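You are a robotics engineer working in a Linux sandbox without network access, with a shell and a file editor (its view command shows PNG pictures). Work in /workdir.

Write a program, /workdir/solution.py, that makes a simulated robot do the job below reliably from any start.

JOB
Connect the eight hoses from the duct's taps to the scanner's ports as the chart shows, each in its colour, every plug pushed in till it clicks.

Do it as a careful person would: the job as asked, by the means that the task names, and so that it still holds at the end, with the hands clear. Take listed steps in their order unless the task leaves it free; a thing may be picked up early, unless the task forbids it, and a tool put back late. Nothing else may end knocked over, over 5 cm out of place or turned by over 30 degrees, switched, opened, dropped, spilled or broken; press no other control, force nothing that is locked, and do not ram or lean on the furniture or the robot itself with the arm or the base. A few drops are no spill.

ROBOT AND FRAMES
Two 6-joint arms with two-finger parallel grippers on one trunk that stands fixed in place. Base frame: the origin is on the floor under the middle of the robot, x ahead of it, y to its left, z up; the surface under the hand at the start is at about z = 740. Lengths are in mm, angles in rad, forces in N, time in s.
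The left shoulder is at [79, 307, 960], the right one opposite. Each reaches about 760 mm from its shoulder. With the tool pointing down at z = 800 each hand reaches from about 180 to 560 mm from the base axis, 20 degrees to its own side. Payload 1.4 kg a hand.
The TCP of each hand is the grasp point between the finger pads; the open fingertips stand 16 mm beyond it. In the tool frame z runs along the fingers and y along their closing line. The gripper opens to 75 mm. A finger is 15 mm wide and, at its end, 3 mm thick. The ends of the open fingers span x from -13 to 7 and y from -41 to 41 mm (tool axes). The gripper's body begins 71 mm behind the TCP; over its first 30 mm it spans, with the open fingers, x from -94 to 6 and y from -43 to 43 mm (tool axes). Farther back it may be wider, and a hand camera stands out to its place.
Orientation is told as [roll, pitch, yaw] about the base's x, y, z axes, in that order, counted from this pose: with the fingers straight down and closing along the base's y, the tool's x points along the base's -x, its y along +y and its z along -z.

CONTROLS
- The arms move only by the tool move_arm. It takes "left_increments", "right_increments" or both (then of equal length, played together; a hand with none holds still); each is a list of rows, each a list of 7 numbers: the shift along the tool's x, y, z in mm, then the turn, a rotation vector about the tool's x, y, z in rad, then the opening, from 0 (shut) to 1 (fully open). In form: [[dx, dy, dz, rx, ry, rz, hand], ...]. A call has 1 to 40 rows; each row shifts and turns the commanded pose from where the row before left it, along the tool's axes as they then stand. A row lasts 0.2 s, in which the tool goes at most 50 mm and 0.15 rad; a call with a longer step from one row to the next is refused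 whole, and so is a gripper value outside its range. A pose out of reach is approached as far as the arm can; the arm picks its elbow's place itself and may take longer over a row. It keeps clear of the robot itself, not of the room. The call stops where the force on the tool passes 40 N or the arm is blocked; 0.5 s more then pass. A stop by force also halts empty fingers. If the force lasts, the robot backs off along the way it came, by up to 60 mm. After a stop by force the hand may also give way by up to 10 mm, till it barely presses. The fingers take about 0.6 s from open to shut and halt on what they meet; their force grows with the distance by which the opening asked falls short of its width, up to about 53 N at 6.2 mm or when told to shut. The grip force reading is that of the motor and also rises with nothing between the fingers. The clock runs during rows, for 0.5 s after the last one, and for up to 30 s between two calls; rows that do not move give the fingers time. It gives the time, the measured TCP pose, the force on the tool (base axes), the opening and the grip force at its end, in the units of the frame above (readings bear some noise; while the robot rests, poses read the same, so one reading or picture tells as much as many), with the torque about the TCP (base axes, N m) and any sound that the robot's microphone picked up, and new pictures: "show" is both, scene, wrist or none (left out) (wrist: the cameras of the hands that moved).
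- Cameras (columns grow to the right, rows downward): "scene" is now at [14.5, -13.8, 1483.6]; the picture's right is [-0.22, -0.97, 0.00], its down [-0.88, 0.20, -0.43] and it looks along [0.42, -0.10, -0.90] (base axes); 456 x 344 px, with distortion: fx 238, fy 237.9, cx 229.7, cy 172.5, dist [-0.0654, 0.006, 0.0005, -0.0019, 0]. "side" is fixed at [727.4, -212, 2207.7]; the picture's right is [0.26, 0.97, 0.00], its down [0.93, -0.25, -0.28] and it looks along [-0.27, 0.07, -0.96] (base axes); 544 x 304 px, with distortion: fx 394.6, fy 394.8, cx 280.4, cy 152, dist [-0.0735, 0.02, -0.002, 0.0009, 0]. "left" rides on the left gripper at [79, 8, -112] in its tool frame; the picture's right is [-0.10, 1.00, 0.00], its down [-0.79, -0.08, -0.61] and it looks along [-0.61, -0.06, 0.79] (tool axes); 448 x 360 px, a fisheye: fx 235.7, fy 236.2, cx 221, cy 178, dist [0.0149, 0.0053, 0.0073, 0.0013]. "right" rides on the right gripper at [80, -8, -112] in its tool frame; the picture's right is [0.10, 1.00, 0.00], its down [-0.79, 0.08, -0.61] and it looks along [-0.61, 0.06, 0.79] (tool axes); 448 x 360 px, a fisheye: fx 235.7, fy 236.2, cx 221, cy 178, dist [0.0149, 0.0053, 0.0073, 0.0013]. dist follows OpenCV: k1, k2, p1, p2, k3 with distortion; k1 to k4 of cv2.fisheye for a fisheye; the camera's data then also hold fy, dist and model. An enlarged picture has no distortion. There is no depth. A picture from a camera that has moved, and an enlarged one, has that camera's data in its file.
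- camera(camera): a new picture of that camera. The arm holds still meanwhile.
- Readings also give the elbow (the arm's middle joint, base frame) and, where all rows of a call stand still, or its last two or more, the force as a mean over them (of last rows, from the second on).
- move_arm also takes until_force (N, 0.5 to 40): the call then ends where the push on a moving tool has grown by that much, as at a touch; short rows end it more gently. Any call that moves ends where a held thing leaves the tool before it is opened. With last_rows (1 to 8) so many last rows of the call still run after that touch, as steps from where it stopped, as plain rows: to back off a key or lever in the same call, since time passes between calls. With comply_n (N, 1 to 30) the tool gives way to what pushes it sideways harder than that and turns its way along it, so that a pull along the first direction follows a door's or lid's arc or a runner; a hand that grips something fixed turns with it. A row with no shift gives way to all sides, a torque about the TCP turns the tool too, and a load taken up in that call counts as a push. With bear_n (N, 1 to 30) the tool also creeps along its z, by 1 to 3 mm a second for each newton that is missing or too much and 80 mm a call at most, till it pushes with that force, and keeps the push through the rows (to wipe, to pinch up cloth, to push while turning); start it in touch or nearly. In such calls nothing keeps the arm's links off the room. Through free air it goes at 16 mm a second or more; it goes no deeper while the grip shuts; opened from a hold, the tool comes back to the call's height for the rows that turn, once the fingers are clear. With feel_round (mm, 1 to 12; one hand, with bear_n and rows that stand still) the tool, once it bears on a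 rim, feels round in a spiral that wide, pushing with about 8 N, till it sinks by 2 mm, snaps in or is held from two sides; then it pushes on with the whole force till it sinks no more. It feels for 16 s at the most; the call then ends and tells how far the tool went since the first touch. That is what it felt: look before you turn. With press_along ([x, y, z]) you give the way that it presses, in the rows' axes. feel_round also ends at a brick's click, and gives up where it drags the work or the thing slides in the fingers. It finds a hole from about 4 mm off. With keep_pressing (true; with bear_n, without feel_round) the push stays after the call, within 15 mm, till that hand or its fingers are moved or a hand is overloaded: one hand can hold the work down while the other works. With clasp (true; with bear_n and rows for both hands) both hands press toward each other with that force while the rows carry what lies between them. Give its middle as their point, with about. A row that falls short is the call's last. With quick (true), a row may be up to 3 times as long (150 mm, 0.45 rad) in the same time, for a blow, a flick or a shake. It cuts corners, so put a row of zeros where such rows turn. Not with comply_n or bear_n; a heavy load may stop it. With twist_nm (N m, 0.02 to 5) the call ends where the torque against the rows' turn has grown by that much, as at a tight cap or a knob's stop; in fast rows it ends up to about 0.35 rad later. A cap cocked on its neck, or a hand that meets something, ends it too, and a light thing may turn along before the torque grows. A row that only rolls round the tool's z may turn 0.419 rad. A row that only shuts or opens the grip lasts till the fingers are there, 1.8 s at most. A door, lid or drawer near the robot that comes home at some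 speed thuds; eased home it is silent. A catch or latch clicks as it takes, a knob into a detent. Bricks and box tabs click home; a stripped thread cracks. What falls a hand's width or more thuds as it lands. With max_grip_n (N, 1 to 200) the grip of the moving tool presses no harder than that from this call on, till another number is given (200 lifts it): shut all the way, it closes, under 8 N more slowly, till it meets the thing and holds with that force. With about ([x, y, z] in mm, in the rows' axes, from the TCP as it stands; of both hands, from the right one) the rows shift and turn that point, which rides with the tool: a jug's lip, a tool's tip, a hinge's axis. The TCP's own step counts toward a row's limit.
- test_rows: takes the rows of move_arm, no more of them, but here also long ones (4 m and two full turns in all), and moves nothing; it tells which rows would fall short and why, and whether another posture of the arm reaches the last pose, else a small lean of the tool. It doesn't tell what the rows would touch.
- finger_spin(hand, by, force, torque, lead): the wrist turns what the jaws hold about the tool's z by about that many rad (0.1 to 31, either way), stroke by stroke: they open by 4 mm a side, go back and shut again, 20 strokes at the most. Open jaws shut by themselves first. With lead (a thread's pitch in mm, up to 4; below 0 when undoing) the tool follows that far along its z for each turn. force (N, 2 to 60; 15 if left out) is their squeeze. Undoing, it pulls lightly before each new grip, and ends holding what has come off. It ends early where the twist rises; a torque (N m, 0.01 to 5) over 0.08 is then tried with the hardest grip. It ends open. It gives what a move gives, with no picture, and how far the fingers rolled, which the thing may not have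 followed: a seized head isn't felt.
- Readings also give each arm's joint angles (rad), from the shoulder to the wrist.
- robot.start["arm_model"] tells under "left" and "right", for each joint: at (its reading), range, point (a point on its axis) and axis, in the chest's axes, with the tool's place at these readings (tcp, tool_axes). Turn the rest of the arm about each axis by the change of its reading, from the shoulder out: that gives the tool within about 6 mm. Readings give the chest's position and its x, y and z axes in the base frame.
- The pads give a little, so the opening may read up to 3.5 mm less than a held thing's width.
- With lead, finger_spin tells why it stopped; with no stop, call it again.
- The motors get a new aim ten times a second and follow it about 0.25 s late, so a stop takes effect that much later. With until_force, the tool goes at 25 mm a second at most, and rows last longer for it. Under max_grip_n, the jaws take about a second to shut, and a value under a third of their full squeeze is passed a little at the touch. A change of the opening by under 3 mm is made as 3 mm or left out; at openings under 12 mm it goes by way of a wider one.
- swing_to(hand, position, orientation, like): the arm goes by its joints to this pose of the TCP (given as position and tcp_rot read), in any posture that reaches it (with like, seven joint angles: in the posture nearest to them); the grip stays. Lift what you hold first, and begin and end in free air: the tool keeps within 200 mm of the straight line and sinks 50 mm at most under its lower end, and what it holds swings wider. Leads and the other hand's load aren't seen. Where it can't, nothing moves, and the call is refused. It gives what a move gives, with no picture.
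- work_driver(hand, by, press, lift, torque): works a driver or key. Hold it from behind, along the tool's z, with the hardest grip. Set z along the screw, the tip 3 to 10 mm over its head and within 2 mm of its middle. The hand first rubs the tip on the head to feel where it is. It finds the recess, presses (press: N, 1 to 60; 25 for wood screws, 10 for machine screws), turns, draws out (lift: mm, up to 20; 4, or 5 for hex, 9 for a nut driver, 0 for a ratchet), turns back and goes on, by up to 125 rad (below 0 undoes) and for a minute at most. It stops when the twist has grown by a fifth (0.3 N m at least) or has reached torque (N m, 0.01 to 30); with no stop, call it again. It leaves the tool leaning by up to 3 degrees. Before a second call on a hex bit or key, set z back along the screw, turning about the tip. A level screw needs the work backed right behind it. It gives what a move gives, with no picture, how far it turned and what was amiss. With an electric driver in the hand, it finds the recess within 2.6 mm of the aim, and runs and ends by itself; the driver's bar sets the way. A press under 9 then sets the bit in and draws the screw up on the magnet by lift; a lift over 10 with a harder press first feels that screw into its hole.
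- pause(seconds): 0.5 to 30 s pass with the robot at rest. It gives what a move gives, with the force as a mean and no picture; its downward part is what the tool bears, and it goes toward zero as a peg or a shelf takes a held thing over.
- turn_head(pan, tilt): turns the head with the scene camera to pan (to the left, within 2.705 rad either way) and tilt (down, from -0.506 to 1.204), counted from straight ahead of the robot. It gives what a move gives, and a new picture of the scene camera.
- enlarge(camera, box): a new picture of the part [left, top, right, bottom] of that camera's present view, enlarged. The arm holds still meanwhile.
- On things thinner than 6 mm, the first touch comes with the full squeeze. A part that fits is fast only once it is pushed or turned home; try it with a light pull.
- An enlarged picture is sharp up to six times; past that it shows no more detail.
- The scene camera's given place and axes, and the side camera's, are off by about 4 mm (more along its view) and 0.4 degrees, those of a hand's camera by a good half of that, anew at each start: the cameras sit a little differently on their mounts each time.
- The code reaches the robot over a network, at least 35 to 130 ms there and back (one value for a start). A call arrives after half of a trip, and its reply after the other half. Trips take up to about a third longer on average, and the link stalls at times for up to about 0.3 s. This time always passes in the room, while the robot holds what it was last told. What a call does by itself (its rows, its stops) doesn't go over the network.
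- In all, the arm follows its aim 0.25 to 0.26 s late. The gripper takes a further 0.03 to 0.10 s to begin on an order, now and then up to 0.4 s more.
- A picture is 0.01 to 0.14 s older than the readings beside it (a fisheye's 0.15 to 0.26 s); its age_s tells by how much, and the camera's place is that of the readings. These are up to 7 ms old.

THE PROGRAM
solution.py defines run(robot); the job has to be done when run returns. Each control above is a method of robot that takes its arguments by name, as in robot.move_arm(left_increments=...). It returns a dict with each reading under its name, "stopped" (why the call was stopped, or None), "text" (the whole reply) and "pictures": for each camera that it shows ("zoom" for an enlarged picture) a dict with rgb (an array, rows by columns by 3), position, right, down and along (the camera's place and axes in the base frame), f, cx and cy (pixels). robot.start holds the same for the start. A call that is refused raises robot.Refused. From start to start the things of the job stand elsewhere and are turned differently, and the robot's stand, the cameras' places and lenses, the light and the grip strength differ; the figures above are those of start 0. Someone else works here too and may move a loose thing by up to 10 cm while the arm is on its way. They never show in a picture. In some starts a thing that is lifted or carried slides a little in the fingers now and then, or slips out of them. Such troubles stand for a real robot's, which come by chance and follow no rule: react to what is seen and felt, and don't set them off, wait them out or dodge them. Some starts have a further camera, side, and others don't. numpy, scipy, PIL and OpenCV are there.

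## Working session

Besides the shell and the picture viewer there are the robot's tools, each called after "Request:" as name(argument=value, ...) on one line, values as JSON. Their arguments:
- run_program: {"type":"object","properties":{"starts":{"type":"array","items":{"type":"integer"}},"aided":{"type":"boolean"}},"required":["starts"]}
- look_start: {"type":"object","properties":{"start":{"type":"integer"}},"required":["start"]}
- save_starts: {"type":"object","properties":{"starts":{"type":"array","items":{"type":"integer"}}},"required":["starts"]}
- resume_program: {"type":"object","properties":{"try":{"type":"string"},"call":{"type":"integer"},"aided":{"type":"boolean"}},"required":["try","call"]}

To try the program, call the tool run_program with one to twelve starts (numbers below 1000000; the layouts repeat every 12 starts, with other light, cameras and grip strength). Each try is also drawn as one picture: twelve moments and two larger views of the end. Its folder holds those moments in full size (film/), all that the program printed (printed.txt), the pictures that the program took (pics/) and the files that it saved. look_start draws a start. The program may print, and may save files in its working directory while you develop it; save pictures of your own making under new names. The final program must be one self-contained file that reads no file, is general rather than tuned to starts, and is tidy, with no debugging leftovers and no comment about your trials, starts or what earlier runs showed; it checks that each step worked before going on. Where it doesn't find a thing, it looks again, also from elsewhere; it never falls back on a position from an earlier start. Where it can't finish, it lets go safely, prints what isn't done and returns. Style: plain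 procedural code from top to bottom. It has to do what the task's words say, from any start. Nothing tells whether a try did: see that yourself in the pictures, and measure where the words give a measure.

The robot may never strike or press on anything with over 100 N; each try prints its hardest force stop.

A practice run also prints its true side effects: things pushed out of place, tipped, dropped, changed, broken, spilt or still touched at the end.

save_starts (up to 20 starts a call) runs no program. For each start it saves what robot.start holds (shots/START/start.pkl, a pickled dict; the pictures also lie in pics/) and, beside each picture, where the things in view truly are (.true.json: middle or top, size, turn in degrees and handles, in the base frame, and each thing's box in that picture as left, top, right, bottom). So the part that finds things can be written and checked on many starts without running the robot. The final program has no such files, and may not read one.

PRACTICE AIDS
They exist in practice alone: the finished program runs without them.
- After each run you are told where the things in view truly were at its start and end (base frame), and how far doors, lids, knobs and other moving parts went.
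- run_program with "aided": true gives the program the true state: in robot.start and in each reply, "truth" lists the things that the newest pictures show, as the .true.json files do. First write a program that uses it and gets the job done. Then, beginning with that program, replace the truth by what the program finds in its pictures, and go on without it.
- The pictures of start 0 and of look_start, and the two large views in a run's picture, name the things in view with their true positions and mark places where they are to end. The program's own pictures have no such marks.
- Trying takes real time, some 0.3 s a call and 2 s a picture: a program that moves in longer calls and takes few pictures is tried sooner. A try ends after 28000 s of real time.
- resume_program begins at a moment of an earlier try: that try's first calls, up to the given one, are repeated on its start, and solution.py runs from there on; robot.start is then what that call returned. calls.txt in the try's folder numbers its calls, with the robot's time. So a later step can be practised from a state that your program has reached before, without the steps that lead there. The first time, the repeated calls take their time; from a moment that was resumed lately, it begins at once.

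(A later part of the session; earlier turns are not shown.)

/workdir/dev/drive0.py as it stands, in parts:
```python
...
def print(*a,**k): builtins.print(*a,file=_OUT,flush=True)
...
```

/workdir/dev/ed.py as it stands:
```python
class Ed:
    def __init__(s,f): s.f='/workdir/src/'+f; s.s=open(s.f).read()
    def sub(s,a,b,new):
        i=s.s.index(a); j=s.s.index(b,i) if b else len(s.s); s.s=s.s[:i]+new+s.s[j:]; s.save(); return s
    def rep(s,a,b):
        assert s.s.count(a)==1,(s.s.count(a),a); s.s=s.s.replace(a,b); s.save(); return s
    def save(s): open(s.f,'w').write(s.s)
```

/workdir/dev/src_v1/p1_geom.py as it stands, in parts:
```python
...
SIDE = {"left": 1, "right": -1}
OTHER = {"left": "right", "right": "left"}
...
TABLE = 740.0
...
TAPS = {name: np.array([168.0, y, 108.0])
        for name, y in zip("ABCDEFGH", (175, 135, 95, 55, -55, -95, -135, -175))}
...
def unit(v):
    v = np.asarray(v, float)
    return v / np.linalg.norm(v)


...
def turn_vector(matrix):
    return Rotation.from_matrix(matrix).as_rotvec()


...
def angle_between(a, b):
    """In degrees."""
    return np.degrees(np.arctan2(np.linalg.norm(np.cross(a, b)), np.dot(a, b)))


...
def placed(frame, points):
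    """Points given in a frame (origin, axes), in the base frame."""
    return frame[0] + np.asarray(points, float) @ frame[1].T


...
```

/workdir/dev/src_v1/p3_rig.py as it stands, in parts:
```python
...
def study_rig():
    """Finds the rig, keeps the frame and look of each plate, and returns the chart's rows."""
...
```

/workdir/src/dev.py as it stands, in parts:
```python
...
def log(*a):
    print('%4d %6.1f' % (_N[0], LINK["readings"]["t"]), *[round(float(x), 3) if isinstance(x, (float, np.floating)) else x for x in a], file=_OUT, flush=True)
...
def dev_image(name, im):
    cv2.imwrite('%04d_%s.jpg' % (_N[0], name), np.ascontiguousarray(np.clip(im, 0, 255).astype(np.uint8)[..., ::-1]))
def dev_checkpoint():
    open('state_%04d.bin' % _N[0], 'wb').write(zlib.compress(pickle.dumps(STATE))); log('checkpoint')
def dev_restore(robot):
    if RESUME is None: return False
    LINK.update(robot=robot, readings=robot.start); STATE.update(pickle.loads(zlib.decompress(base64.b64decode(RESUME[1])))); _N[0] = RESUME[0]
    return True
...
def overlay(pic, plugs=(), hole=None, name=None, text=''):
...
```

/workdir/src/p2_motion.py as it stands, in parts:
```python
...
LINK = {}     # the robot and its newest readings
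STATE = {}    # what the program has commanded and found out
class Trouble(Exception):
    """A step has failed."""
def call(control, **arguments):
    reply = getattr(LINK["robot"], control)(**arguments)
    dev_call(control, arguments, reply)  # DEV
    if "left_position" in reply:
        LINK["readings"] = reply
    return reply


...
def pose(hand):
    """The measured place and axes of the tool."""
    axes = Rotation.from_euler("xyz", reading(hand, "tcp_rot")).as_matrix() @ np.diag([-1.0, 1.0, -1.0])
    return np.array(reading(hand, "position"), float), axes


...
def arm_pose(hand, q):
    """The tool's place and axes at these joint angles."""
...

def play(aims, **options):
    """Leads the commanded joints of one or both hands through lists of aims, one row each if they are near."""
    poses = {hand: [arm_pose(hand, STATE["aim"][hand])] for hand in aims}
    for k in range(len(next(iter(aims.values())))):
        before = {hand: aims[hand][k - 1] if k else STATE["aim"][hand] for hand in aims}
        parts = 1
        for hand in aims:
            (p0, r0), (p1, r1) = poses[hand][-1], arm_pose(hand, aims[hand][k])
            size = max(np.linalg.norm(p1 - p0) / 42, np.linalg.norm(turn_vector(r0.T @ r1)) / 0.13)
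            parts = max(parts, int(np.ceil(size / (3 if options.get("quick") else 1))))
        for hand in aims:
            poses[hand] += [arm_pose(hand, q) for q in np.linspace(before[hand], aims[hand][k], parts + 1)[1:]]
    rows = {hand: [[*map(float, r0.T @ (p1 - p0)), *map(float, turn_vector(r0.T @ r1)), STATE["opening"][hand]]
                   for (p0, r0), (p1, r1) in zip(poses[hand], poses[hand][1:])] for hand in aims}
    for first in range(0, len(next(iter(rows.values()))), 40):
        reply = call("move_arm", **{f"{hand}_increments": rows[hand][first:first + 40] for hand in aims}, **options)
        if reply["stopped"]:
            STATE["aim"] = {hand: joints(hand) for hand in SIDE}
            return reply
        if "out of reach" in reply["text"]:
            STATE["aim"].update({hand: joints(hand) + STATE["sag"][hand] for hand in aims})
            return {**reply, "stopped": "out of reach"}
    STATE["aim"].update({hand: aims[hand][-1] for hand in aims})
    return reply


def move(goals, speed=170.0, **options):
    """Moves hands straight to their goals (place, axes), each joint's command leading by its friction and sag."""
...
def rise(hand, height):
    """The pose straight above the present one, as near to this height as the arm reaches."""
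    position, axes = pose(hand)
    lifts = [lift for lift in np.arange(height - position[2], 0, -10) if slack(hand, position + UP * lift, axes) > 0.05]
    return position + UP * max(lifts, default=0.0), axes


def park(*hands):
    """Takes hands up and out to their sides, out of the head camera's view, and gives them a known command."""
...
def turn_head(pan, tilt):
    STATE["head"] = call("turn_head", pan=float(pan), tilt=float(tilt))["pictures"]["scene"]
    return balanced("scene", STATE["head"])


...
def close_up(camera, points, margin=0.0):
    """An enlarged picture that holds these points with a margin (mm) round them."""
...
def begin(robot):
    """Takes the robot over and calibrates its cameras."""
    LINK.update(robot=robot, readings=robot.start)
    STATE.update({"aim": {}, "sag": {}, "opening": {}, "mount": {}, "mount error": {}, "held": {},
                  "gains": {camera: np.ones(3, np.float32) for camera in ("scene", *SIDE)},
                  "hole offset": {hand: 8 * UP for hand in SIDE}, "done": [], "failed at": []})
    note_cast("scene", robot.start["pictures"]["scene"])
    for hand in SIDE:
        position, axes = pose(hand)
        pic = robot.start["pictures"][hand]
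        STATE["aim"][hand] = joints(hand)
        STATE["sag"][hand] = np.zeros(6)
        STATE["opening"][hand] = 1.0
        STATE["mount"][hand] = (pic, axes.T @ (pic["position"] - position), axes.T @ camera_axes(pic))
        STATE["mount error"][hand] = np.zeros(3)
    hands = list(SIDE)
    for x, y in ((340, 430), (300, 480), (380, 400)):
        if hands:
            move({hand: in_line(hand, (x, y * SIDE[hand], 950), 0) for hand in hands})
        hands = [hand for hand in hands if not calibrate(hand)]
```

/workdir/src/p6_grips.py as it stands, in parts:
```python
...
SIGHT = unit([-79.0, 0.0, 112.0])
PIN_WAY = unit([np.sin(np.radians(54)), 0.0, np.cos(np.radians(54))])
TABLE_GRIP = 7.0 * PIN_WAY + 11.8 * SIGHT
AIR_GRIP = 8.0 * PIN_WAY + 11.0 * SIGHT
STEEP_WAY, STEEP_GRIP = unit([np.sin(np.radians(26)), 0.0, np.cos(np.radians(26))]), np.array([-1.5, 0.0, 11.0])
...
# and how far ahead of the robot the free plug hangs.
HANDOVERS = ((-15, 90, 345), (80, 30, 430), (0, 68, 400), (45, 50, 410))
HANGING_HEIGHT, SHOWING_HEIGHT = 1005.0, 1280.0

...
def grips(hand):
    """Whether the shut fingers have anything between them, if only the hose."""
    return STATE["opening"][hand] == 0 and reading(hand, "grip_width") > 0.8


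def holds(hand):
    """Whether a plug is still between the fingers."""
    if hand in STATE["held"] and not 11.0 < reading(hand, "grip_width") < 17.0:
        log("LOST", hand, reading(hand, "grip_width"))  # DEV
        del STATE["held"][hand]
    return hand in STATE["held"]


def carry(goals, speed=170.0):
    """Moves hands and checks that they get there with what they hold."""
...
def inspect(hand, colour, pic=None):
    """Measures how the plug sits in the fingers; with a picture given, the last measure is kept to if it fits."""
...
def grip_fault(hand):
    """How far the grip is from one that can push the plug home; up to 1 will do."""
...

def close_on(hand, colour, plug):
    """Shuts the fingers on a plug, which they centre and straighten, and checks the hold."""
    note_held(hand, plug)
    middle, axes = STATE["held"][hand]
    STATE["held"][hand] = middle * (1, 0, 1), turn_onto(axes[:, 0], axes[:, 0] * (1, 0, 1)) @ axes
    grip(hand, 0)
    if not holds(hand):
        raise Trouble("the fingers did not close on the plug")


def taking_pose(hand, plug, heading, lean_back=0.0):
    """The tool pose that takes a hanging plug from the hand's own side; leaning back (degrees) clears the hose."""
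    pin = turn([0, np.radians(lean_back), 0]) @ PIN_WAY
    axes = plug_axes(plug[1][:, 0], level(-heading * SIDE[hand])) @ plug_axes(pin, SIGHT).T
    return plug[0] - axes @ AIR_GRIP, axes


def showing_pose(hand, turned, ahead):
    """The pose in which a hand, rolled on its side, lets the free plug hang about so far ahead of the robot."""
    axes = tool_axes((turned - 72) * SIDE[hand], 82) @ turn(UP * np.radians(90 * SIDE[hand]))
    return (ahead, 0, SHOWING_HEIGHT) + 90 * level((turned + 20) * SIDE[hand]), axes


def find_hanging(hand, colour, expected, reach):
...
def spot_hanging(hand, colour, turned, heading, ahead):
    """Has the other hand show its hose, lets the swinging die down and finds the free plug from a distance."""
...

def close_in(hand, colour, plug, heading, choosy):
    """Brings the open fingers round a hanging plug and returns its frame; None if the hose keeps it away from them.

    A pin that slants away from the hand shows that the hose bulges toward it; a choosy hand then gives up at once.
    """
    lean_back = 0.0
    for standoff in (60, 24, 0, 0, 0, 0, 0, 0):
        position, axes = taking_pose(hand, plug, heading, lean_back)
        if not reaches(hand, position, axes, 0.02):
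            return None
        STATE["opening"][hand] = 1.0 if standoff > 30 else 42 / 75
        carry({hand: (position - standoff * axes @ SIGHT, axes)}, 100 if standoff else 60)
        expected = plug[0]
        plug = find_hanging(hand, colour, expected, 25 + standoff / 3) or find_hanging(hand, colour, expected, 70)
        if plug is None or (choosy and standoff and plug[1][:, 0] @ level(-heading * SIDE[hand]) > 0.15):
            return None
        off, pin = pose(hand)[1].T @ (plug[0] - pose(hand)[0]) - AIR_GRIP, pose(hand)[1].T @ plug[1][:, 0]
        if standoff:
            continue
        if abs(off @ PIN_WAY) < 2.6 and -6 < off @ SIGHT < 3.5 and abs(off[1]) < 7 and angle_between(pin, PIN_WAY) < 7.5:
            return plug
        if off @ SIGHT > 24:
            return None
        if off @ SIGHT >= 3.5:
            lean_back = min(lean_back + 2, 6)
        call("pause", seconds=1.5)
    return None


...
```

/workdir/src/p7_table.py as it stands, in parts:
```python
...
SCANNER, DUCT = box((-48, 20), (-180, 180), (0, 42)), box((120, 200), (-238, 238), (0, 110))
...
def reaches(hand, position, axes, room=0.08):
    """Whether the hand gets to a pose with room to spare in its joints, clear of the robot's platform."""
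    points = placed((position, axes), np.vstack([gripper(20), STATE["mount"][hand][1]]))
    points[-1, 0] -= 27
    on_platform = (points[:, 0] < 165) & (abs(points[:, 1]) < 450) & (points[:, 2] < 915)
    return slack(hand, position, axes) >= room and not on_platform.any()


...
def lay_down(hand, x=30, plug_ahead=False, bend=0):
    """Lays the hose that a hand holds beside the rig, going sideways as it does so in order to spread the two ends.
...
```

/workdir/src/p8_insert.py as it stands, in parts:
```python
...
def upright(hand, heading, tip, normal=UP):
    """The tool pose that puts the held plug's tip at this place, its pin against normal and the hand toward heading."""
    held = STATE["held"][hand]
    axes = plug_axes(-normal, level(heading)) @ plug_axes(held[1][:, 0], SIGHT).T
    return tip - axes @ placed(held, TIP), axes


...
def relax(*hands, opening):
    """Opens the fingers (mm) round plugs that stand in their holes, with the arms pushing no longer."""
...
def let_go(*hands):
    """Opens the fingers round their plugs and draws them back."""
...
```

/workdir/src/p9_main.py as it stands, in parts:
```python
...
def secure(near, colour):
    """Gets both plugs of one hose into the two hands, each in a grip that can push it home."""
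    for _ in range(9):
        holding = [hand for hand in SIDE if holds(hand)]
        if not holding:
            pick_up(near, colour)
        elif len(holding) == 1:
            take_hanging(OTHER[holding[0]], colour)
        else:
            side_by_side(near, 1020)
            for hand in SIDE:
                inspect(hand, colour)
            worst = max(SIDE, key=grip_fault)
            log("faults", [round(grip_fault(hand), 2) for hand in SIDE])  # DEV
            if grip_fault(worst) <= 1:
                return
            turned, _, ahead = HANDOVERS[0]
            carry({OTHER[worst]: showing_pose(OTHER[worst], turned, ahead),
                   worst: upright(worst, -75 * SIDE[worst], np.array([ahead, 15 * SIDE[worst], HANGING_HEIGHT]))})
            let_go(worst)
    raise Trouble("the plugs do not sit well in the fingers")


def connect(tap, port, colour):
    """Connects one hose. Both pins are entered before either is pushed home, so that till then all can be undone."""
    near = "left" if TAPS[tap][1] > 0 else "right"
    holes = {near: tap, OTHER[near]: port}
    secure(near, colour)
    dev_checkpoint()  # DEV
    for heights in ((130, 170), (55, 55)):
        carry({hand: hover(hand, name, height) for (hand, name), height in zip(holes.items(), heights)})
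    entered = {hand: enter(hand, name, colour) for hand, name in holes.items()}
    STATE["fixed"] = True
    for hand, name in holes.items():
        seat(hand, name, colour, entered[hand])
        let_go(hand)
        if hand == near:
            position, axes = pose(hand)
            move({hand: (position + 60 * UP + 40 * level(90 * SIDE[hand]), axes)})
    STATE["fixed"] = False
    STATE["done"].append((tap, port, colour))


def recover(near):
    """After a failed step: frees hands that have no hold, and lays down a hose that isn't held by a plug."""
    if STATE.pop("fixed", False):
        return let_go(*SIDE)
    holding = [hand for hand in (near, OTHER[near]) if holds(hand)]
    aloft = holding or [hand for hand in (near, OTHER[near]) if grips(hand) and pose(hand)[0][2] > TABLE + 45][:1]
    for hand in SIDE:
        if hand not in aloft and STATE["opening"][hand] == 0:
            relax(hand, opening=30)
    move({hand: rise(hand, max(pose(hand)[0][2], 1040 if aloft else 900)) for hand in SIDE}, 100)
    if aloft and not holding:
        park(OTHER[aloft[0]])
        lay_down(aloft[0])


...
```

View /workdir/tmp/m.png

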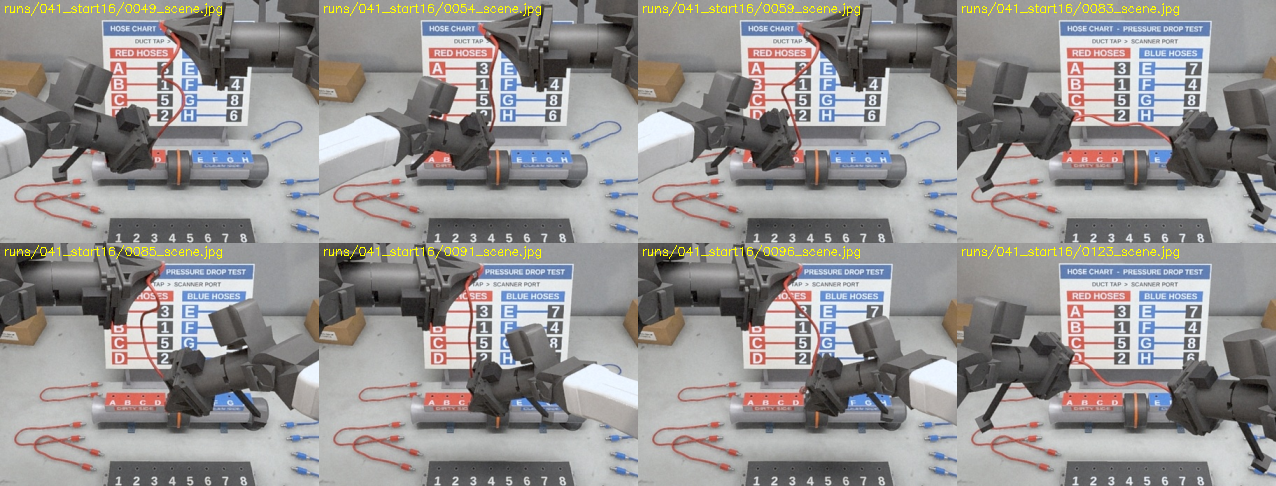

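```bash
cd /workdir && python3 - <<'EOF'
exec(open('/workdir/dev/ed.py').read())
e=Ed('p2_motion.py')
e.rep("""    reply = getattr(LINK["robot"], control)(**arguments)
""","""    try:
        reply = getattr(LINK["robot"], control)(**arguments)
    except LINK["robot"].Refused as refusal:
        raise Trouble(f"{control} was refused: {refusal}") from None
""")
e.sub("def play(","    for first in range(0, len(next",'''def rows_between(hand, before, after, count):
    """So many rows of move_arm that lead the commanded joints from one aim to the next."""
    poses = [arm_pose(hand, q) for q in np.linspace(before, after, count + 1)]
    return [[*map(float, r0.T @ (p1 - p0)), *map(float, turn_vector(r0.T @ r1)), STATE["opening"][hand]]
            for (p0, r0), (p1, r1) in zip(poses, poses[1:])]


def play(aims, **options):
    """Leads the commanded joints of one or both hands through lists of aims, one row each if they are near."""
    rows = {hand: [] for hand in aims}
    longest = np.array([44, 0.135]) * (3 if options.get("quick") else 1)
    for k in range(len(next(iter(aims.values())))):
        for count in itertools.count(1):
            steps = {hand: rows_between(hand, ([STATE["aim"][hand]] + aims[hand])[k], aims[hand][k], count) for hand in aims}
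            if (np.linalg.norm(np.array(list(steps.values()))[..., :6].reshape(-1, 2, 3), axis=2) <= longest).all():
                break
        rows = {hand: rows[hand] + steps[hand] for hand in aims}
''')
e=Ed('p6_grips.py')
e.rep("AIR_GRIP = 8.0 * PIN_WAY + 11.0 * SIGHT","AIR_GRIP = 7.6 * PIN_WAY + 9.8 * SIGHT")
e.rep("((-15, 90, 345), (80, 30, 430), (0, 68, 400), (45, 50, 410))","((-15, 90, 345), (78, 34, 430), (0, 62, 400), (48, 50, 410))")
e.rep("1005.0, 1280.0","1025.0, 1295.0")
e.sub("def close_in(",None,'''def close_in(hand, colour, plug, heading):
    """Brings the open fingers round a hanging plug and returns its frame; None if the hose keeps it away from them."""
    lean_back = 0.0
    for standoff in (60, 24, 0, 0, 0, 0, 0, 0):
        position, axes = taking_pose(hand, plug, heading, lean_back)
        STATE["opening"][hand] = 1.0 if standoff > 30 else 42 / 75
        tool = position - standoff * axes @ SIGHT, axes
        if not reaches(hand, position, axes, 0.02) or move({hand: tool}, 100 if standoff else 60)["stopped"]:
            return None
        expected = plug[0]
        plug = find_hanging(hand, colour, expected, 25 + standoff / 3) or find_hanging(hand, colour, expected, 70)
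        if plug is None:
            return None
        off, pin = pose(hand)[1].T @ (plug[0] - pose(hand)[0]) - AIR_GRIP, pose(hand)[1].T @ plug[1][:, 0]
        if standoff < 30 and off @ SIGHT > standoff + 24:
            return None
        if standoff:
            continue
        if abs(off @ PIN_WAY) < 2.6 and -5 < off @ SIGHT < 3.5 and abs(off[1]) < 7 and angle_between(pin, PIN_WAY) < 7.5:
            return plug
        if off @ SIGHT >= 3.5:
            lean_back = min(lean_back + 2, 6)
        call("pause", seconds=1.5)
    return None


def take_hanging(hand, colour):
    """Takes the plug that hangs under the other hand; if the hose's bend is in the way, it is met from another side."""
    for turned, heading, ahead in HANDOVERS:
        for _ in range(2):
            plug = close_in(hand, colour, spot_hanging(hand, colour, turned, heading, ahead), heading)
            if plug is not None:
                close_on(hand, plug)
                inspect(hand, colour)
                if grip_fault(hand) < 0.95:
                    return
                log("NOTE poor grip %.2f" % grip_fault(hand))  # DEV
            relax(hand, opening=60)
            position, axes = pose(hand)
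            carry({hand: (position - 80 * unit(axes @ SIGHT * (1, 1, 0)), axes)})
            if plug is None:
                break
    raise Trouble("the hanging plug does not come between the fingers")


def hand_back(hand):
    """Leaves a hose to the other hand, letting go of the plug near where it is going to hang."""
    turned, _, ahead = HANDOVERS[0]
    carry({OTHER[hand]: showing_pose(OTHER[hand], turned, ahead),
           hand: upright(hand, -75 * SIDE[hand], np.array([ahead, 15 * SIDE[hand], HANGING_HEIGHT]))})
    let_go(hand)
''')
e.rep("def close_on(hand, colour, plug):","def close_on(hand, plug):")
Ed('p7_table.py').rep("close_on(hand, colour, plug)","close_on(hand, plug)")
Ed('p8_insert.py').rep("close_on(hand, colour, plug)","close_on(hand, plug)")
e=Ed('p9_main.py')
e.sub("            turned, _, ahead = HANDOVERS[0]","    raise Trouble(\"the plugs do not sit","            hand_back(worst)\n")
e.sub("def recover(",None,'''def recover(near, keep):
    """After a failed step: frees the hands, except that one which holds a plug may keep it."""
    if STATE["fixed"]:
        STATE["fixed"] = False
        return let_go(*[hand for hand in SIDE if STATE["opening"][hand] == 0])
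    holding = [hand for hand in (near, OTHER[near]) if holds(hand)]
    aloft = holding or [hand for hand in (near, OTHER[near]) if grips(hand) and pose(hand)[0][2] > TABLE + 45][:1]
    for hand in SIDE:
        if hand not in aloft and STATE["opening"][hand] == 0:
            relax(hand, opening=40)
    move({hand: rise(hand, max(pose(hand)[0][2], 1040 if aloft else 900)) for hand in SIDE}, 100)
    if aloft and not (holding and keep):
        if len(aloft) == 2:
            hand_back(aloft[1])
        park(OTHER[aloft[0]])
        lay_down(aloft[0])


def work_on(tap, port, colour):
    """Tries to connect one hose, beginning anew when a step fails; ends with both hands free."""
    near = "left" if TAPS[tap][1] > 0 else "right"
    for attempt in range(10):
        give_up = attempt > 7 or STATE["fixed"]
        try:
            if attempt:
                recover(near, keep=attempt % 3 and not give_up)
            if not give_up:
                log("======", (tap, port, colour)); dev_checkpoint()  # DEV
                connect(near, tap, port, colour)
            return
        except Trouble as trouble:
            log("TROUBLE", trouble)  # DEV
            print(f"{colour} hose from {tap} to {port}: {trouble}")


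def run(robot):
    if not dev_restore(robot):  # DEV
        begin(robot)
        park(*SIDE)
        STATE["chart"] = sorted(study_rig(), key=lambda row: (row[2] != "red", abs(TAPS[row[0]][1])))
    for row in STATE["chart"]:
        if row not in STATE["done"]:
            work_on(*row)
    park(*SIDE)
    print(len(STATE["done"]), "done")
    turn_head(0, 0.95); dev_image("end", overlay(close_up("scene", placed(STATE["frame"]["scanner"], np.r_[SCANNER, DUCT]), 20)))
''')
e.rep('''def connect(tap, port, colour):''','''def connect(near, tap, port, colour):''')
e.rep('''    near = "left" if TAPS[tap][1] > 0 else "right"
    holes = {near''','''    holes = {near''')
Ed('p2_motion.py').rep('"done": [], "failed at": []})','"done": [], "failed at": [], "fixed": False})')
EOF
python3 dev/build.py; sed -n 1,60p src/p9_main.py
```

```text
1724 lines

# ---------------------------------------------------------------- the job

def side_by_side(near, height):
    """Carries both plugs, pins down, to in front of the robot; the near hand's is the farther out."""
    carry({hand: upright(hand, -50 * SIDE[hand], np.array([430 if hand == near else 370, 95 * SIDE[hand], height]))
           for hand in SIDE})


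def secure(near, colour):
    """Gets both plugs of one hose into the two hands, each in a grip that can push it home."""
    for _ in range(9):
        holding = [hand for hand in SIDE if holds(hand)]
        if not holding:
            pick_up(near, colour)
        elif len(holding) == 1:
            take_hanging(OTHER[holding[0]], colour)
        else:
            side_by_side(near, 1020)
            for hand in SIDE:
                inspect(hand, colour)
            worst = max(SIDE, key=grip_fault)
            log("faults", [round(grip_fault(hand), 2) for hand in SIDE])  # DEV
            if grip_fault(worst) <= 1:
                return
            hand_back(worst)
    raise Trouble("the plugs do not sit well in the fingers")


def connect(near, tap, port, colour):
    """Connects one hose. Both pins are entered before either is pushed home, so that till then all can be undone."""
    holes = {near: tap, OTHER[near]: port}
    secure(near, colour)
    dev_checkpoint()  # DEV
    for heights in ((130, 170), (55, 55)):
        carry({hand: hover(hand, name, height) for (hand, name), height in zip(holes.items(), heights)})
    entered = {hand: enter(hand, name, colour) for hand, name in holes.items()}
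    STATE["fixed"] = True
    for hand, name in holes.items():
        seat(hand, name, colour, entered[hand])
        let_go(hand)
        if hand == near:
            position, axes = pose(hand)
            move({hand: (position + 60 * UP + 40 * level(90 * SIDE[hand]), axes)})
    STATE["fixed"] = False
    STATE["done"].append((tap, port, colour))


def recover(near, keep):
    """After a failed step: frees the hands, except that one which holds a plug may keep it."""
    if STATE["fixed"]:
        STATE["fixed"] = False
        return let_go(*[hand for hand in SIDE if STATE["opening"][hand] == 0])
    holding = [hand for hand in (near, OTHER[near]) if holds(hand)]
    aloft = holding or [hand for hand in (near, OTHER[near]) if grips(hand) and pose(hand)[0][2] > TABLE + 45][:1]
    for hand in SIDE:
        if hand not in aloft and STATE["opening"][hand] == 0:
            relax(hand, opening=40)
    move({hand: rise(hand, max(pose(hand)[0][2], 1040 if aloft else 900)) for hand in SIDE}, 100)
    if aloft and not (holding and keep):
```

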